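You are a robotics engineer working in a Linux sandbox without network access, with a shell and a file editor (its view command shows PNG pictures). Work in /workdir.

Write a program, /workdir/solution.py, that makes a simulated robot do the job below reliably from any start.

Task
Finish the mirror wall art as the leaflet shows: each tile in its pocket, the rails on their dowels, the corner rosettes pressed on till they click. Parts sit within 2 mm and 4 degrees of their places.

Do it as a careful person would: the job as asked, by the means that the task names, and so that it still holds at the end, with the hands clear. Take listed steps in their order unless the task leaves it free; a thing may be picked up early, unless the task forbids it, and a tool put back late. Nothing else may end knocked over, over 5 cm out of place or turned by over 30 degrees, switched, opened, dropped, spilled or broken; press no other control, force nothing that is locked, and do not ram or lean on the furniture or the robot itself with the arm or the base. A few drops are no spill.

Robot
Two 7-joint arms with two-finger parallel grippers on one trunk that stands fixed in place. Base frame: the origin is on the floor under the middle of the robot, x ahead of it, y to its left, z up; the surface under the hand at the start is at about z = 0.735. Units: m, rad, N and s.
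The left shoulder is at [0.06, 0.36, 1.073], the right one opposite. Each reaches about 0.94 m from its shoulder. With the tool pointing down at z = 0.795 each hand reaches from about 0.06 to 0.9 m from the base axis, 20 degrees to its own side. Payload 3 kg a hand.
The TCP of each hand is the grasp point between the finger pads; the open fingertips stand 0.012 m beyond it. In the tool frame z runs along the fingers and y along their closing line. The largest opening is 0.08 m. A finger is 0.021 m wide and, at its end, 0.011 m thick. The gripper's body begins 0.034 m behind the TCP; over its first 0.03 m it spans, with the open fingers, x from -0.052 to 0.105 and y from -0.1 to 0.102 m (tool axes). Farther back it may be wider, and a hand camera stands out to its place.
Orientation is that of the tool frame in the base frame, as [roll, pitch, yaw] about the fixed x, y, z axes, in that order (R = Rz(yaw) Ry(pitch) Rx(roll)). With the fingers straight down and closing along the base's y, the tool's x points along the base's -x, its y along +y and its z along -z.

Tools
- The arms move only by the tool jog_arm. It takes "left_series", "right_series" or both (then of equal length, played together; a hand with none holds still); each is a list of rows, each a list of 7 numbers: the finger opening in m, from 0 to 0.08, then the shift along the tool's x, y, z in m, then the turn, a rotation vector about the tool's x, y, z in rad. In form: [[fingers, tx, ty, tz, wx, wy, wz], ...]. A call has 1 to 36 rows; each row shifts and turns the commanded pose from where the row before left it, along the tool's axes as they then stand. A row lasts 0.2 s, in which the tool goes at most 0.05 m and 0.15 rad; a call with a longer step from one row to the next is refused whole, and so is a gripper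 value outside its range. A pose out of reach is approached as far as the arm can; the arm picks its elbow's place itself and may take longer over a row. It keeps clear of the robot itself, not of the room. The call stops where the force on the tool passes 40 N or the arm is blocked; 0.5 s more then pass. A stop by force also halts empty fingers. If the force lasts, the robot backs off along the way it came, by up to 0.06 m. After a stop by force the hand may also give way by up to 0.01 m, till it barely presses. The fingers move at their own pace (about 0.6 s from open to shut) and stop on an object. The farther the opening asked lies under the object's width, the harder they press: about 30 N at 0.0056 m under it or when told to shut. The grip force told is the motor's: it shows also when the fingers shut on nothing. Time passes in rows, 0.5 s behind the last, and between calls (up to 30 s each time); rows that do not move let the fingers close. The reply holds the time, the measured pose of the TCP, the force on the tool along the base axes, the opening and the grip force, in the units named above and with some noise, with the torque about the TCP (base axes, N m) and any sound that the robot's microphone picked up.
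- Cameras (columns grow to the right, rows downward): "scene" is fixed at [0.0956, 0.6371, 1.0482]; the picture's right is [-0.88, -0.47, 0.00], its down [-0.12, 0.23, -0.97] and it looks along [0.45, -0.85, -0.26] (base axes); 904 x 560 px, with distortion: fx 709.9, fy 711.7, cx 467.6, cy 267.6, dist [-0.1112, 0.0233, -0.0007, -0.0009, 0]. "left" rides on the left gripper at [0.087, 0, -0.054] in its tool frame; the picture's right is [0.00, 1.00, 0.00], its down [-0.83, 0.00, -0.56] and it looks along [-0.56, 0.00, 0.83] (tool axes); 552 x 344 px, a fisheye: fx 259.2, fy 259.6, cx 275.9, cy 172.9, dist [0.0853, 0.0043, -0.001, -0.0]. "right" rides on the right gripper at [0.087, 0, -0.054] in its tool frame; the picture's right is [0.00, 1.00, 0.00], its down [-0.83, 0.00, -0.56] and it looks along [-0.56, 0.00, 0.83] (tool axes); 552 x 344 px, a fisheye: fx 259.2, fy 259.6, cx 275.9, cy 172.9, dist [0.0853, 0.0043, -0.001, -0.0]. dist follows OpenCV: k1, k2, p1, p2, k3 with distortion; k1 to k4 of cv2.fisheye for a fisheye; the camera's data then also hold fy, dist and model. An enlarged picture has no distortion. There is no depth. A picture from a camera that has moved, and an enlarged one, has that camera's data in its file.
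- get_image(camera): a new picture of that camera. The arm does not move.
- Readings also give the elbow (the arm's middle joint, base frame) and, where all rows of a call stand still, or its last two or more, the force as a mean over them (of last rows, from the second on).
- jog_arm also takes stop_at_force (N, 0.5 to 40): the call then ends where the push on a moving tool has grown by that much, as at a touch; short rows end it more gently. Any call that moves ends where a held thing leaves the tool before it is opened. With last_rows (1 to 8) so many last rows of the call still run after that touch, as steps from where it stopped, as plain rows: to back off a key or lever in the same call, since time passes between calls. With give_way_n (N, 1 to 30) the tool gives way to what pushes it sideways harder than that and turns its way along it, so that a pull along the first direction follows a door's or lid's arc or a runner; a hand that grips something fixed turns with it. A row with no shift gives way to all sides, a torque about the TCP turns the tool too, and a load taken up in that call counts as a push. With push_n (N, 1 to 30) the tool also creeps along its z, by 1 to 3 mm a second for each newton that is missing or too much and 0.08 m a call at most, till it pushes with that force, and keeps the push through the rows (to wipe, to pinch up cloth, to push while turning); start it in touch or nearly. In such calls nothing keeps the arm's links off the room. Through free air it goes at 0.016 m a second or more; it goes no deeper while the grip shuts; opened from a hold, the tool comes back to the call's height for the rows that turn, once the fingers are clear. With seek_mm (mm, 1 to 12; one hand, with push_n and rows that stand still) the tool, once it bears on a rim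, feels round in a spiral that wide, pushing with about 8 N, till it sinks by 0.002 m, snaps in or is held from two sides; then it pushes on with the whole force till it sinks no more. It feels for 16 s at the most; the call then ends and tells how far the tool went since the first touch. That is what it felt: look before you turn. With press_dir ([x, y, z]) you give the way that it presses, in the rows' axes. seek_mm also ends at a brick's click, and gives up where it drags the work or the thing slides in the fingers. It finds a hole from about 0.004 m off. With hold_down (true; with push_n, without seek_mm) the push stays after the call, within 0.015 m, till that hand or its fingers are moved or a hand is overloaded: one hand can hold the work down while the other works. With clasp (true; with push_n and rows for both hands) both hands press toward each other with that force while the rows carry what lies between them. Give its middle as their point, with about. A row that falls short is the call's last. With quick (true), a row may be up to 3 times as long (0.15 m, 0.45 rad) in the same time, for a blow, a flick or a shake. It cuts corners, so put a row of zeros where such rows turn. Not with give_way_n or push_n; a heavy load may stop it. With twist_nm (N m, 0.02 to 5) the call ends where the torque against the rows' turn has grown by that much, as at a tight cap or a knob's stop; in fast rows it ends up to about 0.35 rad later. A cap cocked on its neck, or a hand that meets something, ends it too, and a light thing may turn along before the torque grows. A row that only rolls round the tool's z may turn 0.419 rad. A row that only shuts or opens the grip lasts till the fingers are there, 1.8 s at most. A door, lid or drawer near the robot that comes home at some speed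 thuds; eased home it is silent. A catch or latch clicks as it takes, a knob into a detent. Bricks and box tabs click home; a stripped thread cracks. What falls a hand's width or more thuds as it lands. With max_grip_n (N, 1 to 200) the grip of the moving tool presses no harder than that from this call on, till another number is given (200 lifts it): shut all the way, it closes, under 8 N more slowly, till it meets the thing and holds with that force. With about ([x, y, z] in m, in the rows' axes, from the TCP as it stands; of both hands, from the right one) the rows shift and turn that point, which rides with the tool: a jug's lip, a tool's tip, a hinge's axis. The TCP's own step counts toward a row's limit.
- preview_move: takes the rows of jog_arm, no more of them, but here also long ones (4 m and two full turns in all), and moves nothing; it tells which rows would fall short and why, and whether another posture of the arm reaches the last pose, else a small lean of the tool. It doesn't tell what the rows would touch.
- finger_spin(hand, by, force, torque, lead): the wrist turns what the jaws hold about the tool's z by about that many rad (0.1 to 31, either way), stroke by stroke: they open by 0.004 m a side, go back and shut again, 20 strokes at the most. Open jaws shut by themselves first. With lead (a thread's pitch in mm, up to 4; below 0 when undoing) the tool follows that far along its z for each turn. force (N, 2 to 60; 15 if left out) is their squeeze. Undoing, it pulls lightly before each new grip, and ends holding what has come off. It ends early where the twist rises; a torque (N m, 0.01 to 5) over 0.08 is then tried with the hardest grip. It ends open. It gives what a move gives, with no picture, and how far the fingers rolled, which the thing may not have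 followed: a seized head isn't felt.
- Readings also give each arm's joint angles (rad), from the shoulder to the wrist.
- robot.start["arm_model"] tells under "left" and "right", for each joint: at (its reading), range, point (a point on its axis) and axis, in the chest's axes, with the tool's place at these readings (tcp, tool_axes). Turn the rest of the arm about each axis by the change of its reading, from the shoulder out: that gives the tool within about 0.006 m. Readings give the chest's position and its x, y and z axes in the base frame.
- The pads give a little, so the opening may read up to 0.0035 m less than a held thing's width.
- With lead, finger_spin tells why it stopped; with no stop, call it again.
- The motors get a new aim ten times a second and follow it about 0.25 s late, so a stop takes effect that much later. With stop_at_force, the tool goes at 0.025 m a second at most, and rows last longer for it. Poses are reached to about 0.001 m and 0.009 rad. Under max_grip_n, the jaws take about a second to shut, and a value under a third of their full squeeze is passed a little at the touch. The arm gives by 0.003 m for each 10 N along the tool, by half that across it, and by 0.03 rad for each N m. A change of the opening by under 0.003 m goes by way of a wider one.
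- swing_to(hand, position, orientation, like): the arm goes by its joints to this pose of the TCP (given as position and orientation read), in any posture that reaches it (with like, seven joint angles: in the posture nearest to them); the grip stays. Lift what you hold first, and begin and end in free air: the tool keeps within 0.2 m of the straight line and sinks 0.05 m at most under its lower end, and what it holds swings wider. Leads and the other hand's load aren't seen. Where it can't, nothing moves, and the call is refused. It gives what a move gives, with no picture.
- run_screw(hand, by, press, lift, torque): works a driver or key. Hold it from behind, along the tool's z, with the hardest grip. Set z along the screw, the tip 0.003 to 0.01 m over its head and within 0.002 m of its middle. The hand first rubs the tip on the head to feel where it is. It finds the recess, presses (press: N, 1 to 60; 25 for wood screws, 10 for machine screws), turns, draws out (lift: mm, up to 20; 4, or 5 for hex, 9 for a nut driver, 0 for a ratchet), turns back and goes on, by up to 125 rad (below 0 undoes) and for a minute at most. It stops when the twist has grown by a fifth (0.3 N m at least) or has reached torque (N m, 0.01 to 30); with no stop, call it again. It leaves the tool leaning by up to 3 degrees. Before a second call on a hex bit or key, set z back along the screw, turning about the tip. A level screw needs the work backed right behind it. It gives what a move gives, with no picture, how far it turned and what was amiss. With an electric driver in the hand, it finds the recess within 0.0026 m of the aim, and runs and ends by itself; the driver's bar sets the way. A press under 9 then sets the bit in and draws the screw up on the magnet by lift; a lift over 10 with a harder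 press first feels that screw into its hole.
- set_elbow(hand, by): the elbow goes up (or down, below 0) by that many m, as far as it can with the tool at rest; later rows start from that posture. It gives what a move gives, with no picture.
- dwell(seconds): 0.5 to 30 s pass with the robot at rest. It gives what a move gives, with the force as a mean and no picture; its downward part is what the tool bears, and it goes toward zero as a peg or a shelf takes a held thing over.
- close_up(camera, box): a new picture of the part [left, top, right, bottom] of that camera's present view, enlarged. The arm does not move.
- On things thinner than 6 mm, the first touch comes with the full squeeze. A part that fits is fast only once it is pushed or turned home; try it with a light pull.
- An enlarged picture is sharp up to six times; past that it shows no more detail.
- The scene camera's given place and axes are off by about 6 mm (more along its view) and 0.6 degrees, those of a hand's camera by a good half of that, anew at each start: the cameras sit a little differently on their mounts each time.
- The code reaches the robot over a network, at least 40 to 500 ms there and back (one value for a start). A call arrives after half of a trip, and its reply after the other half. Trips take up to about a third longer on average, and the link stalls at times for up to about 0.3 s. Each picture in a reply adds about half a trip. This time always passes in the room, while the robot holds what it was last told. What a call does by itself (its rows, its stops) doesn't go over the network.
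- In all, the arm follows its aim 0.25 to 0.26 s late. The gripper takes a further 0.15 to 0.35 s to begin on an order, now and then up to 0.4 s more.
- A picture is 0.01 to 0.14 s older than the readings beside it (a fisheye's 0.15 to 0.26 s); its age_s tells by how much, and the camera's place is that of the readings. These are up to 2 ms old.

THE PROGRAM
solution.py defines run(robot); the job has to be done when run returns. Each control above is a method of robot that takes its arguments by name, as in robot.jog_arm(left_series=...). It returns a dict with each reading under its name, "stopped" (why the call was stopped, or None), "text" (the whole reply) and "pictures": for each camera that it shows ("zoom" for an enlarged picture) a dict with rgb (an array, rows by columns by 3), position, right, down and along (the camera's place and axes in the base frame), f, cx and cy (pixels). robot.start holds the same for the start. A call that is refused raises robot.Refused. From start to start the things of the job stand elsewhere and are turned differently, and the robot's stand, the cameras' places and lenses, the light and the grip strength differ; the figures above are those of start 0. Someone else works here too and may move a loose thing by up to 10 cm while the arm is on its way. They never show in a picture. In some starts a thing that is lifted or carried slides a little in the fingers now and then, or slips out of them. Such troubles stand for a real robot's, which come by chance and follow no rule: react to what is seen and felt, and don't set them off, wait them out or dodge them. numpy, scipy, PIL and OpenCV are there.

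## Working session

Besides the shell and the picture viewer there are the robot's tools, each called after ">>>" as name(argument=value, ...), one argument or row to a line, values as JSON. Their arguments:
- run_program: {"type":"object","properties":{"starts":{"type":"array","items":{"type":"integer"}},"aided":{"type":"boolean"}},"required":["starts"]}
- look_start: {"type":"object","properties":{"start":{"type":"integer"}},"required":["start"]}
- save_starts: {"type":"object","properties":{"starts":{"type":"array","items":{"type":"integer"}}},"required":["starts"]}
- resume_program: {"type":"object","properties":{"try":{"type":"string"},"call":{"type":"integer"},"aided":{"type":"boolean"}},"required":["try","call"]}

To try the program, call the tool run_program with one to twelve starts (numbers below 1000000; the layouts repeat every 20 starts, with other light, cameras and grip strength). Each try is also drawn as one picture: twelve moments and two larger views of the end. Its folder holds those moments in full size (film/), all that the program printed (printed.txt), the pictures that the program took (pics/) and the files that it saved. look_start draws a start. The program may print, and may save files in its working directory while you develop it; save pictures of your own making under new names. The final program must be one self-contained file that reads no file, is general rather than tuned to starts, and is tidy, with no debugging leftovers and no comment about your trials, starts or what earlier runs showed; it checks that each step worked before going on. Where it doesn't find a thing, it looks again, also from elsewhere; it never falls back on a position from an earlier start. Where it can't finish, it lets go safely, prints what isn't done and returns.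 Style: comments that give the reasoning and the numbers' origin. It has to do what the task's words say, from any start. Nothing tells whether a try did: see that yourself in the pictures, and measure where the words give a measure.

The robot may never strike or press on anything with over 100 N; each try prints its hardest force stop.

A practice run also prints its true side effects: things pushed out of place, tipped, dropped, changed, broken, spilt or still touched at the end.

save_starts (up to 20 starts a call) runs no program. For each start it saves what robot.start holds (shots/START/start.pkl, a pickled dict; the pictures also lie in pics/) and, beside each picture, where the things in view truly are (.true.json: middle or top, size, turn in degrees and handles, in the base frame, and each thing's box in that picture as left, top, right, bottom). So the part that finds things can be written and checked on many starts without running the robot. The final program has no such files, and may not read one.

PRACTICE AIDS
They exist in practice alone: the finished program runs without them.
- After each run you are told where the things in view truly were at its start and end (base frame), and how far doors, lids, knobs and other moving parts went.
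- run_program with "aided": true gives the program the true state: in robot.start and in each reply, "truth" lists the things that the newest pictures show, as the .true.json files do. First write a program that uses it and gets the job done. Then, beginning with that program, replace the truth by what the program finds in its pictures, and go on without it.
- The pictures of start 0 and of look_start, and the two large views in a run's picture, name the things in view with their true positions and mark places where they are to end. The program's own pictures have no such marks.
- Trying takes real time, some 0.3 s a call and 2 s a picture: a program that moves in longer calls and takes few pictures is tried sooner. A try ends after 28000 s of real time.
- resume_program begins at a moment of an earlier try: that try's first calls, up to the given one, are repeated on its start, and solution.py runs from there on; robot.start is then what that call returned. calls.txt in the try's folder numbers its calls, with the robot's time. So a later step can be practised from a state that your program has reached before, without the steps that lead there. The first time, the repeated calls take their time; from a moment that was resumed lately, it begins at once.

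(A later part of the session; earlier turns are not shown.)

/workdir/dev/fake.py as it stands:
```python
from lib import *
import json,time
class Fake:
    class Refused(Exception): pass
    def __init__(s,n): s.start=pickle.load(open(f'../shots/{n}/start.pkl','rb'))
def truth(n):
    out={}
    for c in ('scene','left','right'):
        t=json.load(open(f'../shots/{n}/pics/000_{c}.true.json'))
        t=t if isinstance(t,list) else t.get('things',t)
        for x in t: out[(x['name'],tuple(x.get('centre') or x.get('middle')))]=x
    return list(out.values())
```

```bash
cd /workdir; cat src/g_job.py
```

```text
# ---------------------------------------------------------------- the job

AMPLE = 0.025                                      # room for the links that covers the errors of the arm's model
ROOMY = 0.016                                      # more room than a twisted or a folded arm counts as having
PANEL_FOUND = 0.58                                 # the panel matches by 0.65 to 0.95, a wrong pose by 0.55 at most


def around(pose, half_x, half_y, z=0.0):
    """The corners of a patch to take a picture of."""
    return carry(pose, ring(rectangle(half_x, half_y), z))


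class Job(Bench):
    """Each part is set by the hand that does it more easily; the other is parked meanwhile."""

    def __init__(self, robot):
        super().__init__([Arm(robot, "right"), Arm(robot, "left")])
        self.working, self.surveys = self.arms[1], 0
        self.open_seat = None                      # a seat that has been worked on but not yet been checked

    # ---- getting about

    def in_turn(self):
        return sorted(self.arms, key=lambda arm: arm is not self.working)

    def turn_to(self, arm):
        if arm is not self.working:
            self.park(self.working)
            self.working = arm

    def park(self, arm):
        """On its own side, and higher than the other arm's wrist comes."""
        self.travel(arm, hand_pose((0.42, -0.4 * arm.mirror, 1.3), 0))

    def prepare(self, arm, goal, onward=(), need=0.0):
        """Gets the empty arm into a posture that leads to a goal and onward with the leeway needed, if there is one.

        The arm lets its elbow drift as it moves, and the wall may be only 0.23 m beside the shoulder.
        """
        way, stage, posture = self.route(arm, arm.pose, goal), arm.stage(goal), None
        leeway = self.leeway(arm, [*way, *onward]) if way else -1.0
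        way = leeway < (AMPLE if onward else need) and self.route(arm, stage, goal)
        if way:
            postures = arm.postures(stage)
            leeways = self.leeway(arm, [stage, *way, *onward], postures).clip(None, 2 * AMPLE)
            if leeways.max() > (leeway + 3 * MM if leeway > need else need):
                leeway, posture = leeways.max(), postures[leeways.argmax()]
        if leeway > need:
            self.turn_to(arm)
        if posture is not None:
            self.follow(arm, arm.stage(arm.pose))
            arm.swing(stage, posture)
        return leeway > need

    def follow(self, arm, goal, rest=2):
        """Goes the route to a goal. If a link would come too near to something, the elbow is raised when the hand is up."""
        way = self.route(arm, arm.pose, goal, arm.load, arm.held)
        if not way:
            raise Trouble(f"the {arm.side} hand finds no way")
        if self.leeway(arm, way) < -5 * MM:
            arm.move(way[0])
            arm.raise_elbow()
        arm.move(*way, rest=rest)

    def travel(self, arm, goal, rest=2):
        self.turn_to(arm)
        if self.room is None:                      # nothing is known yet, but the hands start high above it all
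            return arm.move(goal, rest=rest)
        if not arm.load and not self.prepare(arm, goal):
            raise Trouble(f"the {arm.side} arm finds no way")
        self.follow(arm, goal, rest)

    def can_do(self, arm, goal, onward, need):
        """Makes the arm ready to go to a goal and onward, if it can do that and also get away again."""
        back = onward is not None and self.retreat(arm, [goal, *onward][-1])
        return bool(back and self.prepare(arm, goal, onward + back, need) and
                    arm.can_follow(self.route(arm, arm.pose, goal) + onward))

    def look_at(self, pose, radius, skip, yaw=None):
        """A picture of the patch round a pose, if a hand gets there; with skip, from another place than before."""
        for need, arm in itertools.product((ROOMY, 0.0), self.in_turn()):
            poses = list(itertools.islice(self.vantages(arm, pose[:3, 3], radius, yaw), skip + 4))
            for vantage in poses[skip:] + poses[:skip]:
                if self.can_do(arm, vantage, [], need):
                    arm.grip = OPEN
                    self.travel(arm, vantage, rest=3)
                    return arm.look(carry(pose, ring(circle(radius, 8), 0.01)))
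        return None

    def look_at_panel(self, pose, radius, skip, yaw):
        view = self.look_at(pose, radius, skip, yaw)
        if view is None:
            raise Trouble("there is no place to look at the panel from")
        return view

    # ---- finding things

    def survey(self):
        """Looks over the whole table from six places, a little others each time, and finds all that is on it."""
        arm, views = self.arms[0], []
        arm.grip, off = OPEN, 0.025 * heading(2.4 * self.surveys) * bool(self.surveys)
        self.surveys += 1
        for x, pitch, ys in ((0.52, 0.1, (-0.41, -0.16, 0.14)), (0.38, 0.38, (0.14, -0.16, -0.41))):
            for y in ys:
                pose = hand_pose((0, 0, 0), 0, toward(np.pi, pitch))
                self.travel(arm, shifted(pose, off + (x, y, 1.16) - carry(pose, MOUNT[:3, 3])), rest=3)
                views.append(arm.look())
        self.room = Room(views)
        known, self.panel = self.panel, self.room.panel_guess()
        self.room.find_leaflets(self.panel)
        self.find_panel([self.panel, self.panel @ flat(0, 0, np.pi, 0)] + ([] if known is None else [known]))
        if arm.mount is MOUNT:
            self.calibrate(arm)
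            for view in views:
                view.mount = arm.mount
            self.room = Room(views)
        self.room.find_leaflets(self.panel)
        if self.arms[1].mount is MOUNT:
            self.calibrate(self.arms[1])
        if self.open_seat:
            self.check()
        self.things = find_things(views, self.room, panel_with(self.filled), self.panel, self.wanted())

    def wanted(self):
        return [shape for shape in SHAPES if any(seat.shape is shape and seat not in self.filled for seat in SEATS)]

    def find_panel(self, guesses):
        """Its outline is the same when turned by a half; only the pockets tell which way round it lies."""
        for skip in range(3):
            view = self.look_at_panel(self.panel, 0.17, skip, 0.0)
            spread = sliding(0.01, 0.05, 0.01, 0.02) if view.mount is MOUNT else sliding(0.01, 0.05)
            pose, match = max((fit_pose(view, panel_with(self.filled), guess, spread, sliding(0.015, 0.04, 1.6 * spread[2]))
                               for guess in guesses), key=lambda fit: fit[1])
            if match > PANEL_FOUND:
                self.panel = flat(*pose[:2, 3], yaw_of(pose))
                return
        raise Trouble("the panel is not found")

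    def calibrate(self, arm):
        """Finds how the camera really sits on a hand, from four views of the panel at several yaws and pitches.

        The first arm's views also fix the panel's pose; the second then needs less variety.
        """
        target, sightings, known = self.panel[:3, 3] + UP * 0.02, [], arm is not self.arms[0]
        for by, pitch, distance in ((1.2, 0.1, 0.26), (-0.3, 0.1, 0.22), (0, 0.55, 0.3), (-1.5, 0.45, 0.26),
                                    (-0.7, 0.0, 0.3), (0.6, 0.0, 0.3), (0, 0.25, 0.26), (0, -0.15, 0.28)):
            vantage = camera_pose(target, distance, arm.bearing(target) + by * arm.mirror, pitch)
            if len(sightings) < 4 and arm.strain(vantage) < 0.5 and self.can_do(arm, vantage, [], 0.0):
                self.travel(arm, vantage, rest=4)
                view = arm.look(around(self.panel, 0.135, 0.1, 0.02))
                pose, match = fit_pose(view, PANEL, self.panel, sliding(0.01, 0.05, 0.01, 0.02), sliding(0.015, 0.03, 0.016))
                sightings += [(view, pose)] * (match > PANEL_FOUND)
        mount, panel, error = calibrate(sightings, self.panel, known)
        if len(sightings) < 3 - known or error > 0.8:              # good views agree within 0.2 pixels
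            raise Trouble(f"the {arm.side} camera's views of the panel do not agree")
        arm.mount, self.panel = mount, panel

    def track_panel(self, view, covers=()):
        """The panel is light and slides under a part that is led in, so each picture of it corrects its pose.

        Shadows beside the tiles can mimic a shift of 3 mm, so a large one has to fit clearly better.
        """
        model, covers = panel_with(self.filled), view.fingers() + list(covers)
        pose, match = fit_pose(view, model, self.panel, sliding(0.5 * MM, 0.003), (), covers)
        slid, better = fit_pose(view, model, self.panel, sliding(2 * MM, 0.01), sliding(4 * MM, 0.015), covers)
        if better > match + 0.08:
            pose, match = slid, better
        if match < PANEL_FOUND - 0.12:             # from so near, few of its edges are in sight, and those in shadow
            raise Trouble("the panel has moved")
        self.panel = pose

    def inspect(self, thing):
        """Settles by a close look what a thing is and where it stands."""
        shapes = [shape for shape in self.wanted() if (shape.kind == "rail") == thing.is_rail]
        spot = thing.pose[:3, 3] if thing.match > GOOD else np.array([*thing.spot[:2], TABLE])
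        view = self.look_at(frame(spot), (0.14 if thing.is_rail else 0.06) + thing.doubt / 2, thing.looks)
        if view is None:
            guesses = []
        elif thing.is_rail:
            guesses = identify(view, shapes, spot, 0.028 + thing.doubt, yaw_of(thing.pose), 0.12 + 6 * thing.doubt)
        else:
            guesses = identify(view, shapes, spot, 0.014 + thing.doubt)
        thing.looks += 1
        if guesses and guesses[0][0] > GOOD:
            thing.guesses, (thing.match, thing.shape, pose) = guesses, guesses[0]
            thing.stands_at(pose)
            thing.settled = len(guesses) < 2 or thing.match > guesses[1][0] + 0.05 or thing.looks > 2
        elif thing.looks > 1 and thing.match > GOOD + 0.1:
            raise Trouble(f"the {thing.shape.name} has been moved")
        elif thing.looks > 1:
            thing.guesses, thing.shape, thing.settled = [], None, True

    def candidates(self, seats):
        """The things that belong in these seats, one by one. Rails lie in a row toward the wall and go from its open end."""
        needed, left = [seat.shape for seat in seats], list(self.things)
        rails = needed[0].kind == "rail"

        def promise(thing):
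            if thing.settled or thing.is_rail != rails:
                return thing.match * (thing.shape in needed)
            # Glare may have hidden a thing's shape, but nothing that lies among our parts is left out.
            guesses = [match - 2 * (thing.match - match) for match, shape, _ in thing.guesses if shape in needed]
            return max([match for match in guesses if match > GOOD - 0.1] + [0.01 / apart(thing.spot, self.panel[:3, 3])])

        while needed and any(map(promise, left)):
            thing = max(filter(promise, left), key=lambda thing: min(promise(thing), GOOD) + 0.01 * (thing.spot[1] if rails else promise(thing)))
            if thing.settled:
                left.remove(thing)
                needed.remove(thing.shape)
                yield thing
            else:
                self.inspect(thing)

    # ---- handling

    def rehearse(self, thing, ways, need):
        """The first of the best few ways that its arm can really follow; that arm is made ready for it."""
        for arm, (_, grip, opening, goal, seat) in itertools.islice(ways, 16):
            pick = thing.pose @ grip
            if self.can_do(arm, pick, self.route(arm, pick, goal @ grip, thing, inverse(grip)), need):
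                return arm, grip, opening, goal, seat
        return None

    def take(self, arm, thing, grip, opening):
        shape, arm.grip = thing.shape, opening
        self.travel(arm, shifted(thing.pose @ grip, UP * HOVER), rest=3)
        view = arm.look(around(thing.pose, min(shape.radius, 0.07) + 0.015, 0.045, 0.01))
        # From here a rail's ends are out of sight, so the close look's value along it stands.
        free = np.array([shape.kind != "rail", 1, 0, 0, 0, bool(shape.period) / shape.radius])
        pose, match = fit_pose(view, shape, thing.pose, 2 * MM * free, 4 * MM * free)
        if match < GOOD:
            raise Trouble(f"the {shape.name} has been moved")
        thing.stands_at(pose)
        arm.move(shifted(pose @ grip, UP * (HOVER - 8 * MM)))
        arm.settle(shifted(pose @ grip, UP * (HOVER - 8 * MM)))
        self.grasp(arm, thing, pose, grip)

    def grasp(self, arm, thing, pose, grip):
        """From right above it, takes hold of a thing that stands at a pose."""
        shape = thing.shape
        if arm.lower(arm.position[2] - (pose @ grip)[2, 3], 6, 3 * MM):
            raise Trouble(f"something is in the way of the fingers at the {shape.name}")
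        arm.settle(pose @ grip)
        arm.fingers(0)
        if abs(arm.opening - shape.width + 1.5 * MM) > 2.5 * MM:   # the pads give about 1.5 mm
            raise Trouble(f"the fingers have missed the {shape.name}")
        # The fingers centre the part between them and square it; along them it stays where it stood.
        arm.load, arm.held = thing, inverse(grip)
        arm.held[[0, 2], 3] = (inverse(arm.pose) @ pose)[[0, 2], 3]

    def look_in_hand(self, arm, touched=False):
        """A picture past the held part; corrects the part's pose if it has slid between the pads.

        One picture tells a slide along the fingers poorly from a slide across them, so the height
        is freed only if the part has clearly moved, and stays as it is if a touch has given it.
        """
        shape, view = arm.load.shape, arm.look()
        square = flat(0, 0, 0 if shape.period else yaw_and_lean(inverse(arm.held))[0], 0)      # x along the pads
        pose, along = view.tool @ arm.held @ square, shape.name != "long rail"                 # its ends are out of sight
        fit, match = fit_pose(view, shape, pose, [2 * MM * along, 0.2 * MM, 0, 0, 0, 0.003], [3 * MM * along, 0, 0, 0, 0, 0])
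        if touched or apart(fit[:3, 3], pose[:3, 3]) > 0.8 * MM or match < 0.7:
            free = np.array([along, 0, not touched, 0, 15, 0])
            slid, better = fit_pose(view, shape, pose, 3 * MM * free + [0, 0.2 * MM, 0.5 * MM, 0, 0, 0.003], 8 * MM * free)
            fit = slid if better > match + 0.03 else fit
        arm.held = inverse(view.tool) @ fit @ inverse(square)
        return view

    def let_go(self, arm):
        """Opens by 2 mm a side, which is what the next row of tiles leaves, and rises."""
        arm.load = None
        arm.fingers(arm.opening + 5.5 * MM)
        arm.move(shifted(arm.pose, UP * HOVER), step=0.015, rest=1)

    def set_down(self, arm, goal):
        """Stands the held thing on the table."""
        self.travel(arm, shifted(goal @ inverse(arm.held), UP * 0.02))
        arm.lower(0.026, 4, 3 * MM)
        arm.load.moved_to(goal, 5 * MM)
        self.let_go(arm)

    def drag(self, arm, thing, tool, opening, shift):
        arm.grip = opening
        self.travel(arm, shifted(tool, UP * 0.015))
        arm.settle(shifted(tool, UP * 0.015))
        if opening:
            arm.lower(0.015, 3)
            arm.jog(arm.rows([shifted(arm.pose, shift)], 4 * MM), stop_at_force=12)
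            arm.move(shifted(arm.pose, -0.05 * shift), step=4 * MM, rest=1)       # off the rail, not to lift its edge
        elif arm.lower(0.02, 2) and abs(arm.position[2] - tool[2, 3]) < 4 * MM:
            # The arm's steps make the push waver by 3 N, so it takes about 10 N to keep a steady hold.
            start, down = arm.pose, [float(value) for value in -arm.pose[2, :3]]
            arm.jog(arm.rows([start] * 4 + [shifted(start, shift)], 4 * MM), push_n=10, press_dir=down)
        else:
            raise Trouble(f"the fingers have missed the {thing.shape.name}")
        share = 0.5 if thing.is_rail and not opening else 0.9      # fingers soon slide off a rail's narrow top
        thing.moved_to(shifted(thing.pose, share * shift), (1 - share) * np.linalg.norm(shift))
        arm.move(shifted(arm.pose, UP * 0.02), step=5 * MM)

    def bring_near(self, thing, need):
        """Moves a thing that can't go straight to its seat, by a grasp or else by a pull; returns whether it could."""
        for arm in self.in_turn():
            way = self.rehearse(thing, zip(itertools.repeat(arm), self.onto_table(arm, thing)), need)
            if way:
                self.take(arm, thing, *way[1:3])
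                self.set_down(arm, way[3])
                return True
        for arm in self.in_turn():
            for tool, opening, shift in itertools.islice(self.drags(arm, thing), 30):
                if self.can_do(arm, tool, [shifted(tool, shift)], need):
                    self.drag(arm, thing, tool, opening, shift)
                    return True
        return False

    def insert(self, arm, seat, goal):
        """Leads the held part into its seat and lets go. Its bevel takes up 2 mm; where that is not
        enough, the touch gives its true height, and a new picture then gives its place."""
        shape, entry = seat.shape, ENTRY[seat.shape.kind]
        place, arm.clicked = inverse(self.panel) @ goal, False
        self.travel(arm, shifted(goal @ inverse(arm.held), UP * (CRUISE - 0.01 - goal[2, 3])), rest=3)
        view = self.look_in_hand(arm)
        self.track_panel(view, [shape.hull.at(view.tool @ arm.held)])
        self.open_seat = seat
        for x, y in ((0, 0), (0, 0), (2, 0), (-2, 0), (0, 1.5), (0, -1.5), (4, 0), (-4, 0), (6.5, 0), (-6.5, 0)):
            goal = self.panel @ place
            above = goal @ flat(x * MM, y * MM, 0, entry + 2.5 * MM) @ inverse(arm.held)
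            if not arm.jog(arm.rows([above], 5 * MM), stop_at_force=6):
                arm.settle(above)
            elif arm.position[2] > above[2, 3] + 5 * MM:
                raise Trouble(f"something lies on the seat of the {shape.name}")
            if self.push_home(arm, seat, goal):
                return
            # It rests on the rim, the dowels or the stud, sunk in by about half its bevel.
            rests = arm.pose @ arm.held
            arm.held = inverse(arm.pose) @ shifted(rests, UP * (goal[2, 3] + entry - 0.8 * MM - rests[2, 3]))
            arm.move(shifted(arm.pose, UP * 8 * MM), step=4 * MM, rest=3)
            view = self.look_in_hand(arm, touched=True)
            self.track_panel(view, [shape.hull.at(view.tool @ arm.held)])
        raise Trouble(f"the {shape.name} does not go in")

    def push_home(self, arm, seat, goal):
        """Lowers the held part with a light hand; returns whether it went in."""
        entry = ENTRY[seat.shape.kind]

        def left():
            return (arm.pose @ arm.held)[2, 3] - goal[2, 3]

        # A bevel that leads the part aside may stop the first, lightest push.
        for force in (4, 7):
            if left() > 1.2 * MM:
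                arm.lower(left() + (0.5 * MM if seat.shape.kind != "rosette" else 0), force)
        if seat.shape.kind == "rosette":           # it clicks at about 6 N, 1 mm above its seat
            for force in (12, 20, 30):
                if left() < entry / 2 and not arm.clicked:
                    arm.lower(left() + force * 0.3 * MM, force)
            return arm.clicked or left() < 2 * MM
        # A tile that has slid down between the pads ends as high as one on the rim, so the picture decides.
        return left() < 0.45 * entry or (seat.shape.kind == "tile" and self.sits(arm.look(), seat))

    def sits(self, view, seat):
        """Whether the picture shows the part in its seat. One that rides high looks shifted by nearly as much."""
        shape, pose = seat.shape, self.panel @ seat.pose
        covers = view.fingers() + [solid.at(self.panel) for solid in panel_with(set(self.filled) - {seat}).solids]
        swing = bool(shape.period) / shape.radius
        fit, match = fit_pose(view, shape, pose, sliding(2 * MM, 2 * MM * swing), sliding(4 * MM, 3 * MM * swing), covers)
        return match > GOOD and np.linalg.norm(carry(fit, shape.corners) - carry(pose, shape.corners), axis=1).max() < 1.7 * MM

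    def check(self, clicked=False):
        """Looks at the seat last worked on, a rail's from the side; returns whether its part is in it."""
        seat, shape = self.open_seat, self.open_seat.shape
        for skip in range(3):
            pose = self.panel @ seat.pose
            yaw = wrap(2 * yaw_of(pose) + np.pi) / 2 if shape.kind == "rail" else yaw_and_lean(self.working.pose)[0]
            view = self.look_at_panel(pose, max(0.09, shape.radius + 0.02), skip, yaw)
            self.track_panel(view, [shape.hull.at(pose)])
            if clicked or self.sits(view, seat):
                self.filled.append(seat)
                break
        self.open_seat = None
        return seat in self.filled

    def mount_next(self):
        """Puts one more part of the leaflet's present step in place, or else brings one nearer.

        A cramped arm is used only if moving the part does not help.
        """
        empty, awkward = [seat for seat in SEATS if seat not in self.filled], []
        for thing in self.candidates([seat for seat in empty if seat.step == empty[0].step]):
            if self.mount(thing, ROOMY if thing.moves < 2 else 0.0):
                return
            awkward.append(thing)
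        for act, need in ((self.bring_near, ROOMY), (self.mount, 0.0), (self.bring_near, 0.0)):
            if any(act(thing, need) for thing in awkward):
                return
        raise Trouble(f"no part for step {empty[0].step} is " + ("within reach" if awkward else "found"))

    def mount(self, thing, need):
        """Takes a thing straight to its seat; returns whether an arm has a way for that."""
        ways = [(arm, way) for arm in self.arms for way in self.onto_seats(arm, thing, thing.pose)[:8]]
        way = self.rehearse(thing, sorted(ways, key=lambda item: item[1][0] + 0.4 * (item[0] is not self.working)), need)
        if not way:
            return False
        arm, grip, opening, goal, seat = way
        self.take(arm, thing, grip, opening)
        self.insert(arm, seat, goal)
        left_at, clicked = arm.pose, arm.clicked
        self.let_go(arm)
        self.things.remove(thing)
        if self.check(clicked):
            return True
        # It rides high, or it is not the part it seemed to be: it is taken out just as it was left.
        arm.grip = thing.shape.width + 6 * MM
        self.travel(arm, shifted(left_at, UP * HOVER))
        arm.settle(shifted(left_at, UP * HOVER))
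        self.grasp(arm, thing, left_at @ inverse(grip), grip)
        raise Trouble(f"the {seat.shape.name} is not in its seat")

    def free_hands(self):
        """Stands what a hand holds back where it came from, and takes the hand up."""
        arm = self.working
        if arm.load:
            self.set_down(arm, arm.load.pose)
        if arm.position[2] < CRUISE + 0.03:
            arm.grip = max(arm.grip, arm.opening + 5.5 * MM) if arm.opening > 5 * MM else arm.grip
            arm.fingers(arm.grip)
            arm.move(shifted(arm.pose, UP * 0.05), step=0.01)

    def work(self):
        """Follows the leaflet step by step. After any trouble the table is surveyed anew."""
        known, setbacks = False, 0
        while len(self.filled) < len(SEATS) and setbacks < 12:
            try:
                if not known:
                    self.free_hands()
                    self.survey()
                    known = True
                else:
                    done = len(self.filled)
                    self.mount_next()
                    setbacks = 0 if len(self.filled) > done else setbacks + 1
            except Trouble as trouble:
                print(f"Looking again: {trouble}.")
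                known, setbacks = False, setbacks + 2


def run(robot):
    job = Job(robot)
    try:
        job.work()
    except robot.Refused as refusal:
        print("The robot refused a call:", refusal)
    try:
        job.free_hands()
        job.park(job.working)
    except (Trouble, robot.Refused) as trouble:
        print("While clearing the hands:", trouble)
    missing = [seat.shape.name for seat in SEATS if seat not in job.filled]
    print("Not done: " + ", ".join(missing) if missing else "The wall art is finished.")
```

```bash
cd /workdir; cat src/a_geom.py src/b_kit.py; cat dev/trace.py dev/xrails.py dev/mkd.sh dev/lg.sh
```

```text
import functools
import itertools

import cv2
import numpy as np
from scipy import ndimage
from scipy.optimize import least_squares
from scipy.spatial import ConvexHull
from scipy.spatial.transform import Rotation

MM = 0.001
TABLE = 0.735                      # height of the table top, from the robot's description
UP = np.array([0.0, 0.0, 1.0])


# ---------------------------------------------------------------- geometry

def frame(position=(0, 0, 0), axes=np.eye(3)):
    """A pose as a 4 x 4 matrix."""
    pose = np.eye(4)
    pose[:3, :3], pose[:3, 3] = axes, position
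    return pose


def turn(vector):
    return Rotation.from_rotvec(vector).as_matrix()


def turn_of(axes):
    return Rotation.from_matrix(axes[:3, :3]).as_rotvec()


def nudge(six):
    """The pose that shifts by the first three numbers and turns by the last three."""
    return frame(six[:3], turn(six[3:6]))


def inverse(pose):
    return frame(-pose[:3, :3].T @ pose[:3, 3], pose[:3, :3].T)


def carry(pose, points):
    return np.asarray(points) @ pose[:3, :3].T + pose[:3, 3]


def flat(x, y, yaw=0.0, z=TABLE):
    """The pose of a thing that stands upright."""
    return frame((x, y, z), turn(UP * yaw))


def yaw_of(pose):
    return np.arctan2(pose[1, 0], pose[0, 0])


def shifted(pose, by):
    return frame(pose[:3, 3] + by, pose[:3, :3])


def wrap(angle):
    return (angle + np.pi) % (2 * np.pi) - np.pi


def heading(angle):
    return np.array([np.cos(angle), np.sin(angle), 0.0])


def apart(a, b):
    """Distance between two points, seen from above."""
    return float(np.hypot(a[0] - b[0], a[1] - b[1]))


def ring(outline, z):
    return np.c_[outline, np.full(len(outline), z)]


def rectangle(half_x, half_y):
    return np.array([[-half_x, -half_y], [half_x, -half_y], [half_x, half_y], [-half_x, half_y]])


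def circle(radius, count=24):
    angles = np.arange(count) * 2 * np.pi / count
    return radius * np.c_[np.cos(angles), np.sin(angles)]


def inset(outline, by):
    """A counter-clockwise convex outline with each side moved inward."""
    ahead = np.roll(outline, -1, 0) - outline
    after = ahead[:, ::-1] * [-1, 1] / np.linalg.norm(ahead, axis=1)[:, None]
    before = np.roll(after, 1, 0)
    return outline + by * (before + after) / (1 + (before * after).sum(1))[:, None]


def sides(points):
    return list(zip(points, np.roll(points, -1, 0)))


def chop(lines, length):
    """Cuts lines into short pieces; the picture is asked about each piece on its own."""
    pieces = []
    for a, b in lines:
        points = np.linspace(a, b, max(1, round(np.linalg.norm(b - a) / length)) + 1)
        pieces += zip(points[:-1], points[1:])
    return np.array(pieces)


class Solid:
    """A convex body, kept as its corners and its planes (outward normal, offset)."""

    def __init__(self, corners, planes=None):
        self.corners = np.asarray(corners, float)
        self.planes = np.unique(ConvexHull(self.corners).equations.round(7), axis=0) if planes is None else planes
        self.box = self.corners.min(0), self.corners.max(0)

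    def at(self, pose):
        return Solid(carry(pose, self.corners), self.planes @ inverse(pose))

    def heights(self, points):
        return points @ self.planes[:, :3].T + self.planes[:, 3]

    def bends_at(self, point):
        """Whether a point of the surface lies on an edge."""
        return np.ptp(self.planes[np.abs(self.heights(point)) < 1e-6, :3], axis=0).max() > 0.01

    def gap(self, other):
        """A distance that the two bodies keep at the least; below 0 they may overlap."""
        return max(self.heights(other.corners).min(0).max(), other.heights(self.corners).min(0).max())

    def hides(self, eye, points, skin=0.15 * MM):
        """Which of the points the body covers. The skin keeps its own front edges in sight."""
        start, end = self.heights(points) + skin, self.heights(eye)[..., None, :] + skin
        share = start / np.where(start == end, 1e-12, start - end)
        enters = np.where(start > 0, np.where(end < 0, share, np.inf), 0).max(-1)
        leaves = np.where(end > 0, np.where(start < 0, share, -np.inf), 1).min(-1)
        return enters < leaves


def block(xs, ys, zs):
    return Solid(np.array(list(itertools.product(xs, ys, zs))))


def column(points, bottom, top):
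    """The upright solid that stands on the outline of these points."""
    outline = points[ConvexHull(points[:, :2]).vertices, :2]
    return Solid(np.vstack([ring(outline, bottom), ring(outline, top)]))


# ---------------------------------------------------------------- the kit
# All measures of the kit, in mm, are taken from calibrated close-ups of its parts. The panel's
# frame has its origin under the panel's middle, x along its length and z up, as the leaflet draws it.

BASE, FACE = (148.5, 108.5, 9), (125, 85, 21.4)    # half length, half width, height of the rim
LEDGE, POCKET_FLOOR = 9, 16                        # the heights at which rails and rosettes, and tiles, sit
PLAY = 0.6                                         # on each side of a tile
ROW_TURN = np.radians(12)
# Leaflet step, colour, the row's offset and width, then the pocket's middle along the row,
# its length at half width, and the slant of its two ends in degrees.
TILES = [
    (2, "silver", 0, 30, -76.45, 40.6, 25, -25),
    (2, "gold", 0, 30, -26.06, 51.7, -25, 11),
    (2, "silver", 0, 30, 24.05, 39.6, 11, -31),
    (2, "black", 0, 30, 72.4, 48.65, -31, 18),
    (3, "gold", 42, 20, -73.05, 37.7, -27, 31),
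    (3, "black", 42, 20, -34.05, 31.7, 31, -21.5),
    (3, "silver", 42, 20, 10.0, 47.65, -22, 35),
    (4, "black", -43, 24, -15.0, 45.8, -30, 18.5),
    (4, "silver", -43, 24, 28.6, 32.6, 18.5, 40),
    (4, "gold", -43, 24, 71.55, 44.8, 40, -22),
]
# Every part has a 1.5 mm bevel at its foot that leads it in; from above it is never seen.
TILE_RINGS = [(0, 1.5), (0, 12.4), (1.6, 14)]      # inset and height
RAIL_RINGS = [(9, 1.6), (9, 19.2), (5.4, 22)]      # half width and height
LONG_RAIL, SHORT_RAIL = 243, 163
STUD = (136, 96)                                   # the rails' dowels stand on the lines between the studs
ROSETTE_RINGS = [[(13, 1), (13, 23.3)],            # radius and height: stem, cap and gem
                 [(18, 23.3), (18, 31.5), (16.5, 33)],
                 [(13.4, 34.6), (7.8, 38.2)]]
# How far above its seat a part first meets the pocket's rim, the dowels or the stud.
ENTRY = {"tile": 5.4 * MM, "rail": 9 * MM, "rosette": 13 * MM}


class Model:
    """A thing's shape: the edges that a picture can show, and the solids that it fills."""

    def __init__(self, edges, solids, faint=3.0):
        self.edges, self.solids = edges, solids
        self.faint = faint                         # the slope of colour, per pixel, that counts as half an edge


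class Shape(Model):
    """One sort of part, with its origin under its middle and x along its length."""

    def __init__(self, kind, name, colour, layers, period):
        layers = [[points * MM for points in rings] for rings in layers]
        solids = [Solid(np.vstack(rings)) for rings in layers]
        lines = [line for rings in layers for points in rings for line in sides(points)]
        if period:
            lines += [line for lower, upper in zip(layers[0], layers[0][1:]) for line in zip(lower, upper)]
            lines = [line for line in lines if solids[0].bends_at(np.mean(line, 0))]
        super().__init__(chop(lines, (3.5 if kind == "tile" else 5) * MM), solids)
        self.kind, self.name, self.colour = kind, name, colour
        self.period = period                       # the turn after which it looks the same, 0 if round
        self.corners = np.vstack([solid.corners for solid in solids])
        self.width, self.height = np.ptp(self.corners[:, 1]), self.corners[:, 2].max()
        self.radius = np.hypot(*self.corners[:, :2].T).max()
        self.hull = column(self.corners, 0, self.height)


class Seat:
    """A place on the panel, the shape that belongs there and the leaflet's step that puts it there."""

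    def __init__(self, step, shape, pose):
        self.step, self.shape, self.pose = step, shape, pose


def build_kit():
    """The panel's model and its seats in the leaflet's order."""
    seats, lines = [], []
    for step, colour, offset, width, middle, length, left, right in TILES:
        half, slants = width / 2 + PLAY, np.tan(np.radians([left, right]))
        pocket = np.array([[-length / 2 - half * slants[0], -half], [length / 2 - half * slants[1], -half],
                           [length / 2 + half * slants[1], half], [-length / 2 + half * slants[0], half]])
        rings = [ring(inset(pocket, PLAY + by), z) for by, z in TILE_RINGS]
        tile = Shape("tile", f"{colour} tile {np.ptp(rings[0][:, 0]):.0f} x {width}", colour, [rings], 2 * np.pi)
        pose = flat(0, 0, ROW_TURN, 0) @ flat(middle * MM, offset * MM, 0, POCKET_FLOOR * MM)
        seats.append(Seat(step, tile, pose))
        lines += sides(carry(pose, ring(pocket, FACE[2] - POCKET_FLOOR) * MM))
    for name, length, (x, y), yaw in (("long rail", LONG_RAIL, (0, STUD[1]), 0),
                                      ("short rail", SHORT_RAIL, (STUD[0], 0), np.pi / 2)):
        rail = Shape("rail", name, "gold", [[ring(rectangle(length / 2, half), z) for half, z in RAIL_RINGS]], np.pi)
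        seats += [Seat(5, rail, flat(side * x * MM, side * y * MM, yaw, LEDGE * MM)) for side in (1, -1)]
    rosette = Shape("rosette", "rosette", "gold", [[ring(circle(r), z) for r, z in rings] for rings in ROSETTE_RINGS], 0)
    seats += [Seat(6, rosette, flat(x * MM, y * MM, 0, LEDGE * MM)) for x, y in rectangle(*STUD)]
    slabs = [[ring(rectangle(x, y), z) * MM for z in (0, top)] for x, y, top in (BASE, FACE)]
    lines += sides(slabs[1][1]) + sides(slabs[0][1]) + sides(slabs[0][0])
    return Model(chop(lines, 7 * MM), [Solid(np.vstack(rings)) for rings in slabs], faint=7.0), seats


PANEL, SEATS = build_kit()
SHAPES = list(dict.fromkeys(seat.shape for seat in SEATS))


def panel_with(seats):
    """The model of the panel with the parts in these seats. Tiles have play, so their edges are left out."""
    edges = [carry(seat.pose, seat.shape.edges[::2]) for seat in seats if seat.shape.kind != "tile"]
    return Model(np.vstack([PANEL.edges] + edges),
                 PANEL.solids + [solid.at(seat.pose) for seat in seats for solid in seat.shape.solids], PANEL.faint)


# ======== development tracing (not part of the final program)
import pickle,time
_T=[0.0]; _N=[0]; _C=[0]
def _f(x):
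    if isinstance(x,np.ndarray): return (np.r_[x[:3,3]*1e3,np.degrees(yaw_of(x))].round(1).tolist() if x.shape==(4,4) else x.round(3).tolist())
    if isinstance(x,(float,np.floating)): return round(float(x),3)
    if isinstance(x,Thing): return f"<{x.shape and x.shape.name} {x.match:.2f} {x.spot[:2].round(3).tolist()}>"
    if isinstance(x,Seat): return f"seat{SEATS.index(x)}"
    if isinstance(x,Shape): return x.name
    if isinstance(x,Arm): return x.side
    if isinstance(x,View): return f"v{x.n}"
    if isinstance(x,Model): return 'panel'
    if isinstance(x,(list,tuple)): return [_f(y) for y in x[:7]]
    if isinstance(x,Solid): return 's'
    return x
def log(*a):
    with open('log.txt','a') as f: print(f"{_T[0]:.0f}s c{_C[0]}",*[_f(x) for x in a],file=f)
def six(T): return np.r_[T[:3,3]*1e3,np.degrees(turn_of(T))].round(1).tolist()
_look=Arm.look
def look(self,points=None):
    v=_look(self,points); _N[0]+=1; v.n=_N[0]; _C[0]+=1
    pickle.dump(dict(rgb=cv2.imencode('.png',v.rgb.astype(np.uint8))[1],f=v.f,cx=v.centre[0]+.5,cy=v.centre[1]+.5,tool=v.tool,mount=v.mount,opening=v.opening,held=self.held if self.load else None,panel=_J[0].panel,filled=[SEATS.index(s) for s in _J[0].filled]),open(f'v{v.n}.pkl','wb'))
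    return v
Arm.look=look
_read=Arm.read
def read(self,reply):
    _read(self,reply); _T[0]=reply['time']; self.reply=reply
    if reply.get('truth'): _TR[0]=reply['truth']
    if reply is not self.robot.start: _C[0]+=1
    if reply.get('stopped') and 'changed by as much' not in reply['stopped']: log('   STOP',reply['stopped'][:150],self.pose,self.opening)
    with open('joints.txt','a') as f: print(_C[0],round(_T[0]),self.side,_f(self.pose),reply[self.side+'_joint angles'],reply[self.side+'_elbow'],file=f)
    if reply.get('heard'): log('   heard',reply['heard'])
_TR=[None]
Arm.read=read
_cf=Arm.can_follow
def can_follow(self,goals):
    r=_cf(self,goals); _C[0]+=1
    if not r:
        try: why=self.robot.preview_move(**{self.side+'_series':self.rows(goals,0.3,1.0)})['text'][:300]
        except Exception as e: why=str(e)
        log('   cannot follow',self.side,len(self.rows(goals,.3,1.)),why.replace('\n',' '))
    return r
Arm.can_follow=can_follow
_lower=Arm.lower
def lower(self,depth,force,step=MM):
    z=self.position[2]; r=_lower(self,depth,force,step); log('    lower',round(depth*1e3,1),force,'->',r,round((z-self.position[2])*1e3,1),self.reply[self.side+'_ft_force']); return r
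Arm.lower=lower
_fit=fit_pose; _Q=[0]
def fit_pose(view,model,pose,*a,**k):
    p,m=_fit(view,model,pose,*a,**k)
    if not _Q[0]: log('    fit',view,model,m,six(inverse(pose)@p))
    return p,m
_search=search
def search(*a,**k):
    _Q[0]+=1
    try: return _search(*a,**k)
    finally: _Q[0]-=1
_J=[None]
def _wrap(name,before=True,after=None):
    old=getattr(Job,name)
    def new(self,*a,**k):
        _J[0]=self
        if before: log(name,*a)
        try: r=old(self,*a,**k)
        except Trouble as t:
            if name in('mount_next','survey','free_hands'): log('TROUBLE',str(t))
            raise
        if after: after(self,r,*a)
        return r
    setattr(Job,name,new)
def _dump(j,r):
    log(' room',j.room.front,j.room.end,len(j.room.leaflets),j.panel,' '.join(_f(t) for t in j.things if t.match>0.4),len(j.things))
    pickle.dump(dict(panel=j.panel,end=j.room.end,inland=np.packbits(j.room.inland),leaflets=[l.corners for l in j.room.leaflets],things=[([(m,s.name,p) for m,s,p in t.guesses],t.solid.corners) for t in j.things]),open(f'survey{j.surveys}.pkl','wb'))
_wrap('survey',after=_dump); _wrap('mount_next',False); _wrap('free_hands',False)
_wrap('inspect',False,lambda j,r,t:log(' inspect',f'v{_N[0]}',t,t.settled,t.pose if t.pose is not None else '',[(round(float(m),2),s.name) for m,s,_ in t.guesses[1:2]]))
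_wrap('calibrate',False,lambda j,r:log(' mount',six(inverse(MOUNT)@j.right.mount)))
_wrap('take',after=lambda j,r,arm,*a:log('  held',six(arm.held)[:3],'lean',np.linalg.norm(yaw_and_lean(arm.pose)[1]),arm.opening,arm.reply[arm.side+'_grip_force']))
_wrap('push_home',False,lambda j,r,seat,goal:log('  push',r,six(inverse(goal)@j.right.pose@j.right.held)))
_wrap('check',False,lambda j,r:log('  check',j.filled[-1:],r))
for _n in ('insert','set_down','drag','bring_near'): _wrap(_n)

def _state(j):
    def arm(a): return dict(mount=None if a.mount is MOUNT else a.mount,offset=a.offset,reply={k:v for k,v in a.reply.items() if k!='pictures'},grip=a.grip)
    r=j.room
    return dict(start={k:v for k,v in j.right.robot.start.items()},panel=j.panel,filled=[SEATS.index(s) for s in j.filled],surveys=j.surveys,working=j.working.side,
        left=arm(j.left),right=arm(j.right),room={k:(np.packbits(v) if getattr(v,'dtype',0)==bool else v) for k,v in r.__dict__.items() if k not in('wall','slab','leaflets')},
        leaflets=[l.corners for l in r.leaflets],wall=r.wall.corners,
        things=[([(m,s.name,p) for m,s,p in t.guesses],t.solid.corners,t.settled,t.looks,t.match,t.shape and t.shape.name,t.pose) for t in j.things],c=_C[0],n=_N[0])
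_mn=Job.mount_next
def _mount_next(self):
    s=_state(self)
    if not os.path.exists('start.pkl'): pickle.dump(s['start'],open('start.pkl','wb'))
    del s['start']; pickle.dump(s,open(f'state{_C[0]}.pkl','wb')); log('state',len(self.filled))
    return _mn(self)
import os
Job.mount_next=_mount_next
class _Proxy:
    def __init__(s,r,start): s.__dict__.update(_r=r,start=start)
    def __getattr__(s,k): return getattr(s._r,k)
def _restore(robot,path):
    s=pickle.load(open(path,'rb')); start=pickle.load(open(os.path.dirname(path)+'/start.pkl','rb'))
    j=Job(_Proxy(robot,start)); _J[0]=j; names={x.name:x for x in SHAPES}
    j.panel,j.filled,j.surveys,j.working=s['panel'],[SEATS[i] for i in s['filled']],s['surveys'],getattr(j,s['working'])
    for a in (j.left,j.right):
        z=s[a.side]; a.mount=MOUNT if z['mount'] is None else z['mount']; a.read(z['reply']); a.grip=z['grip']
    j.room=r=Room.__new__(Room)
    for k,v in s['room'].items(): setattr(r,k,np.unpackbits(v)[:PLAN.shape[0]*PLAN.shape[1]].reshape(PLAN.shape[:2])>0 if getattr(v,'dtype',0)==np.uint8 else v)
    r.wall=Solid(s['wall']); r.slab=block((-1,2),(-2,2),(0,TABLE)); r.leaflets=[Solid(c) for c in s['leaflets']]
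    for g,c,settled,looks,m,name,pose in s['things']:
        t=Thing([(a,names[b],p) for a,b,p in g],Solid(c)); t.settled,t.looks,t.match,t.shape,t.pose=settled,looks,m,names.get(name),pose; j.things.append(t)
    _C[0],_N[0]=s['c'],s['n']
    pickle.dump(start,open('start.pkl','wb'))
    return j
_sw=Arm.swing
def swing(self,stage,posture):
    q=self.joints; _sw(self,stage,posture); log('   swing',np.round(q,1).tolist(),'->',np.round(self.joints,1).tolist(),'off',np.abs(self.joints-posture).max())
Arm.swing=swing
_re=Arm.raise_elbow
def raise_elbow(self):
    q=self.joints; _re(self); log('   RAISE ELBOW',np.round(q,1).tolist(),'->',np.round(self.joints,1).tolist())
Arm.raise_elbow=raise_elbow
_fo=Job.follow
_lw=Job.leeway; _LW=[1]
def leeway(self,arm,way,postures=None):
    r=_lw(self,arm,way,postures); _LW[0]=np.max(r); return r
Job.leeway=leeway
def follow(self,arm,goal,rest=2):
    _fo(self,arm,goal,rest)
    if _LW[0]<0.003: log('   follow leeway',_LW[0],arm.joints.round(1),'miss',np.linalg.norm(arm.position-goal[:3,3])*1e3)
Job.follow=follow
SEATS[:]=[s for s in SEATS if s.step>=5]
_drag=Job.drag
def drag(self,arm,thing,tool,opening,shift):
    def truth():
        r=arm.robot.get_image(camera='scene'); c=[t for t in r.get('truth',[]) if thing.shape.kind in t['name']]
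        t=min(c,key=lambda t:apart(t['centre'],thing.spot)); return t['centre'],t['yaw'],t['tilt']
    log('lean',np.linalg.norm(yaw_and_lean(tool)[1]),self.margin(hand_solids(tool,opening),self.obstacles(thing))*1e3,truth()); _drag(self,arm,thing,tool,opening,shift); log('  dragged',truth())
Job.drag=drag
#!/bin/bash
# development build: program + tracing (+ optional extra file)
cat /workdir/src/[a-y]_*.py /workdir/dev/trace.py ${1:+/workdir/dev/$1.py} > /workdir/solution.py && python3 -c "import ast;ast.parse(open('/workdir/solution.py').read())"
#!/bin/bash
# short log of the runs with this prefix
for d in /workdir/runs/$1*; do echo == $(basename $d); grep -v "fit \|lower\|state\|mount\|held\| room \|insert\|inspect\|check .* True\|heard snap" $d/log.txt | cut -c1-${2:-170}; done
```

```bash
cd /workdir; cat dev/kin2.py; cat dev/an35.py; cat dev/ed.py; cat dev/st2.py
```

```text
"offline kinematic run of the job on the surveyed layouts"
from st2 import *
from fake import truth
import _lib as L,time,io
NAMES={x.name:x for x in SHAPES}
def parts(a,q,poses,obst):
    K=a.linkage; qs=[]
    for p in poses: q=K.step(K.step(q,p),p); qs.append(q[0])
    qs=np.array(qs); tools,points,axes=K.place(qs)
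    balls=np.array([points[:,3]+side*axes[:,3] for side in (-0.055,0.055)]+[points[:,5]-back*K.forward*axes[:,4]+side*axes[:,5] for back,side in ((0,0),(0,0.075),(0.1,0.06),(0.24,0))])
    G=np.array([o.heights(balls).max(-1) for o in obst])-0.065
    m=np.linalg.norm(K.errors(tools,np.array(poses))*np.repeat([1,.2],3),axis=1)
    return G.min(),m.max(),(m*(np.array(poses)[:,2,3]<CRUISE+.01)).max(),tuple(int(i) for i in np.unravel_index(G.argmin(),G.shape)[:2]),qs
class Bot:
    class Refused(Exception): pass
    def __init__(s,n):
        s.start=pickle.load(open(rundir(n)+'/start.pkl','rb')); s.out=[]; s.worst=1; s.hand=1; s.swings=0; s.raises=0; s.seq=''
    def reply(s):
        r=dict(stopped=None)
        for a in (s.j.left,s.j.right):
            p=s.pose[a.side]; r.update({a.side+'_position':p[:3,3],a.side+'_orientation':Rotation.from_matrix(p[:3,:3]).as_euler('xyz'),a.side+'_grip_width':a.load.shape.width if a.load else a.grip,a.side+'_joint angles':s.q[a.side][0]})
        return r
    def jog_arm(s,**k):
        side='left' if 'left_series' in k else 'right'; a=getattr(s.j,side); poses=[s.pose[side]]
        for row in k[side+'_series']: poses.append(poses[-1]@nudge(np.array(row[1:])))
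        gap,miss,low,who,qs=parts(a,s.q[side],poses,s.j.obstacles(a.load)); s.q[side]=qs[-1:]; lw=gap
        s.pose[side]=poses[-1]
        body=HAND+([a.load.shape.hull.at(a.held)] if a.load else [])
        h=min(clearance([b.at(p) for b in body],s.j.fixtures(),.02) for p in poses)
        if gap<0 or low>.002 or miss>.012 or h<0.003: s.out.append(f'  !! {side} gap {gap:.3f}@{who} miss {miss:.3f} low {low:.3f} hand {h:.3f} from {poses[0][:3,3].round(2)} to {poses[-1][:3,3].round(2)} q {s.q[side][0].round(1)} load {a.load and a.load.shape.name}')
        s.worst=min(s.worst,lw); return s.reply()
    def swing_to(s,hand,position,orientation,like):
        s.q[hand]=np.array([like]); s.pose[hand]=frame(position,Rotation.from_euler('xyz',orientation).as_matrix()); s.swings+=1; return s.reply()
    def set_elbow(s,hand,by):
        a=getattr(s.j,hand); q=s.q[hand]; p=s.pose[hand]; s.raises+=1
        for _ in range(30):
            c=np.vstack([q+d*np.array([-1,0,1,0,1,0,0]) for d in (0,.08,-.08)]); c=a.linkage.step(a.linkage.step(c,p),p); q=c[[a.linkage.place(c)[1][:,3,2].argmax()]]
        s.q[hand]=q; s.out.append('  raise elbow'); return s.reply()
    def preview_move(s,**k):
        if len(list(k.values())[0])>36: s.out.append('  preview too long'); raise s.Refused()
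        return {}
def build(n):
    s=state(n); b=Bot(n); j=b.j=KJob(b); j.bot=b; j.right,j.left=j.arms
    j.panel=s['panel']; j.room=r=Room.__new__(Room); j.working=j.right
    for k,v in s['room'].items(): setattr(r,k,np.unpackbits(v)[:PLAN.shape[0]*PLAN.shape[1]].reshape(PLAN.shape[:2])>0 if getattr(v,'dtype',0)==np.uint8 else v)
    r.wall=Solid(s['wall']); r.slab=block((-1,2),(-2,2),(0,TABLE)); r.leaflets=[Solid(c) for c in s['leaflets']]
    tr=[t for t in truth(n)]; done=set()
    for g,c,settled,looks,m,name,pose in pickle.load(open(f'things{n}.pkl','rb')):
        t=Thing([(a,NAMES[b_],p) for a,b_,p in g],Solid(c)); t.match,t.shape,t.pose=m,NAMES.get(name),pose
        near=min(tr,key=lambda x:apart(x['centre'],t.spot))
        if not(settled and name):
            if apart(near['centre'],t.spot)<0.011 and 'panel' not in near['name']:
                sh=min(SHAPES,key=lambda x:abs(np.ptp(x.corners[:,0])-near['size'][0])+abs(x.width-near['size'][1])+(x.kind=='tile' and x.colour not in near['name']))
                t=Thing([(0.8,sh,flat(*near['centre'][:2],np.radians(near['yaw'])))])
            elif name=='rosette' and m>0.55: pass
            else: t.shape=None; t.guesses=[]; t.settled=True
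        j.things.append(t)
    for a in (j.left,j.right): a.read(s[a.side]['reply']); a.mount=MOUNT.copy()
    b.q={a.side:a.joints[None] for a in (j.left,j.right)}; b.pose={a.side:a.pose for a in (j.left,j.right)}
    return j
def _look(self,points=None): self.robot.looks=getattr(self.robot,'looks',0)+1; return 1
Arm.look=_look
L.fit_pose=lambda v,m,p,*a:(p,1)
L.calibrate=lambda s,p,k:(MOUNT.copy(),p,0)
class KJob(Job):
    def survey(s): pass
    def inspect(s,t):
        v=s.look_at(t.pose,(0.14 if t.is_rail else 0.06)+t.doubt/2,0); t.settled=True; t.doubt=0
        if v is None: s.bot.out.append(f'  !! no vantage {t.shape.name} {t.spot.round(2)}')
    def take(s,arm,t,grip,opening):
        arm.grip=opening; s.travel(arm,shifted(t.pose@grip,UP*HOVER)); arm.move(t.pose@grip,step=.005); arm.load,arm.held=t,inverse(grip)
        s.note=f"{t.shape.name} {t.spot[:2].round(2)} lean {np.linalg.norm(yaw_and_lean(arm.pose)[1]):.2f} open {(opening-t.shape.width)*1e3:.0f}"
    def insert(s,a,seat,goal):
        s.travel(a,shifted(goal@inverse(a.held),UP*(CRUISE-.01-goal[2,3]))); a.move(goal@inverse(a.held),step=.005); s.open_seat=seat; s.bot.seq+=a.side[0].upper()
        if 'lean 0.50' in s.note or 'open 4' in s.note: s.bot.out.append(f'  {a.side} {s.note} -> seat{SEATS.index(seat)}')
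    def let_go(s,a): a.load=None; a.move(shifted(a.pose,UP*HOVER),step=.015)
    def turn_to(s,arm):
        if arm is not s.working: s.bot.seq+='|'
        Job.turn_to(s,arm)
    def track_panel(s,*a): pass
    def sits(s,*a): return True
    def set_down(s,arm,goal):
        s.travel(arm,goal@inverse(arm.held)); arm.load.moved_to(goal,0); arm.load=None; arm.move(shifted(arm.pose,UP*HOVER)); s.bot.out.append(f'  FERRY {arm.side} {s.note} -> {goal[:2,3].round(2)}')
    def drag(s,arm,t,tool,opening,shift):
        arm.grip=opening; s.travel(arm,tool); arm.move(shifted(tool,shift),step=.005); arm.move(shifted(arm.pose,UP*.02))
        real=shift if opening or not t.is_rail else shift*min(1,0.011/abs(shift@t.pose[:3,1]))
        s.bot.out.append(f"  DRAG {arm.side} {t.shape.name} {t.spot[:2].round(3)} wall {(t.spot[1]-s.room.end+.002)*1e3:.0f} {'hook' if opening else 'press'} lean {np.linalg.norm(yaw_and_lean(tool)[1]):.2f} shift {(shift[:2]*1e3).round()}")
        t.moved_to(shifted(t.pose,real),0)
def one(n):
    j=build(n); t=time.process_time(); slow=0
    try:
        for a in j.arms:
            j.bot.looks=0; j.calibrate(a); j.bot.seq+=str(j.bot.looks)
        for k in range(40):
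            if len(j.filled)==len(SEATS): break
            t0=time.process_time(); j.mount_next(); slow=max(slow,time.process_time()-t0)
        j.park(j.working)
    except Trouble as e: j.bot.out.append(f'  TROUBLE {e}')
    return '\n'.join([f'L{n} filled {len(j.filled)} worst {j.bot.worst:.3f} swings {j.bot.swings} {j.bot.seq} cpu {time.process_time()-t:.0f} slowest {slow:.0f}']+(j.bot.out if len(j.bot.out)<11 else j.bot.out[:6]+['  ...%d'%len(j.bot.out)]+j.bot.out[-4:]))
if __name__=='__main__':
    from multiprocessing import Pool
    for r in Pool(2).imap(one,[int(a) for a in sys.argv[1:]] or range(20)): print(r,flush=True)
from kin2 import *
n=int(sys.argv[1]); j=build(n)
try:
    for k in range(40):
        if len(j.filled)<18: j.mount_next()
except Trouble as e: print(e)
print('\n'.join(j.bot.out[-3:]))
empty=[s for s in SEATS if s not in j.filled]
for t in j.candidates([s for s in empty if s.step==empty[0].step]):
    print(t.shape.name,t.spot.round(3),np.degrees(yaw_of(t.pose)).round())
    for a in j.arms:
        dr=list(itertools.islice(j.drags(a,t),30))
        print(a.side,'picks',len(j.picks(a,t,t.pose)),len(j.picks(a,t,t.pose,True)),'seats',len(j.onto_seats(a,t,t.pose)),'table',len(list(itertools.islice(j.onto_table(a,t),5))),'touch',[len(list(j.touches(a,t,w))) for w in (yaw_of(t.pose)+np.radians([90,30,150,-90,-30,-150]))],'drags',len(dr))
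        for tool,op,sh in dr[:3]:
            st=a.stage(tool); r=j.route(a,st,tool); b=j.retreat(a,shifted(tool,sh))
            print('   ',round(a.strain(tool),2),yaw_and_lean(tool)[0].round(2),np.linalg.norm(yaw_and_lean(tool)[1]).round(2),sh.round(3),'route',bool(r),bool(b), r and j.leeway(a,[st,*r],a.postures(st)).max().round(3),r and b and j.leeway(a,[st,*r,shifted(tool,sh),*b],a.postures(st)).max().round(3))
print([(t.shape and t.shape.name,t.spot[:2].round(3).tolist()) for t in j.things if t.shape][:8])
def rep(path,*pairs):
    path='/workdir/src/'+path; s=open(path).read()
    for a,b in zip(pairs[::2],pairs[1::2]):
        assert s.count(a)==1,(s.count(a),a)
        s=s.replace(a,b)
    open(path,'w').write(s)
def cut(path,a,b,new):
    "replace from the start of a up to the start of b (b None: to the end)"
    path='/workdir/src/'+path; s=open(path).read()
    assert s.count(a)==1,(s.count(a),a)
    i=s.index(a); k=len(s) if b is None else s.index(b,i+1)
    open(path,'w').write(s[:i]+new+s[k:])
from lib import *
import lib,glob
def rundir(n): return sorted(glob.glob(f'/workdir/runs/02[789]_start{n}'))[-1]
def state(n): return pickle.load(open(rundir(n)+'/state.pkl','rb'))
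def plan(z,scale=480,title=''):
    im=np.full((int(.95*scale),int(1.3*scale),3),255,np.uint8)
    def px(p): p=np.atleast_2d(p); return np.rint(np.c_[(0.55-p[:,1])*scale,(1.05-p[:,0])*scale]).astype(np.int32)
    un=lambda a:np.unpackbits(a)[:PLAN.shape[0]*PLAN.shape[1]].reshape(PLAN.shape[:2])>0
    for m,c in ((z['room']['bare'],(235,235,235)),(z['room']['inland'],(255,230,200))):
        q=px(PLAN[un(m)]).clip(0,[im.shape[1]-1,im.shape[0]-1]); im[q[:,1],q[:,0]]=c
    for l in z['leaflets']: cv2.polylines(im,[cv2.convexHull(px(l))],True,(0,0,255),1)
    cv2.polylines(im,[px(carry(z['panel'],ring(rectangle(.149,.109),0)))],True,(0,0,0),1)
    cv2.line(im,*map(tuple,px([[0,z['room']['end']],[1.1,z['room']['end']]])),(0,0,0),2)
    cv2.line(im,*map(tuple,px([[z['room']['front'],-1],[z['room']['front'],1]])),(0,0,0),1)
    for g,c,settled,looks,m,name,pose in z['things']:
        cv2.polylines(im,[cv2.convexHull(px(c))],True,(0,140,0) if settled and name else (200,0,200),1)
    cv2.putText(im,title,(5,20),0,.7,(0,0,0),2)
    return im
if __name__=='__main__':
    ns=[int(a) for a in sys.argv[1:]]
    ims=[plan(state(n),title=str(n)) for n in ns]
    cv2.imwrite('o.png',np.vstack([np.hstack(ims[k:k+3]) for k in range(0,len(ims),3)]))
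```

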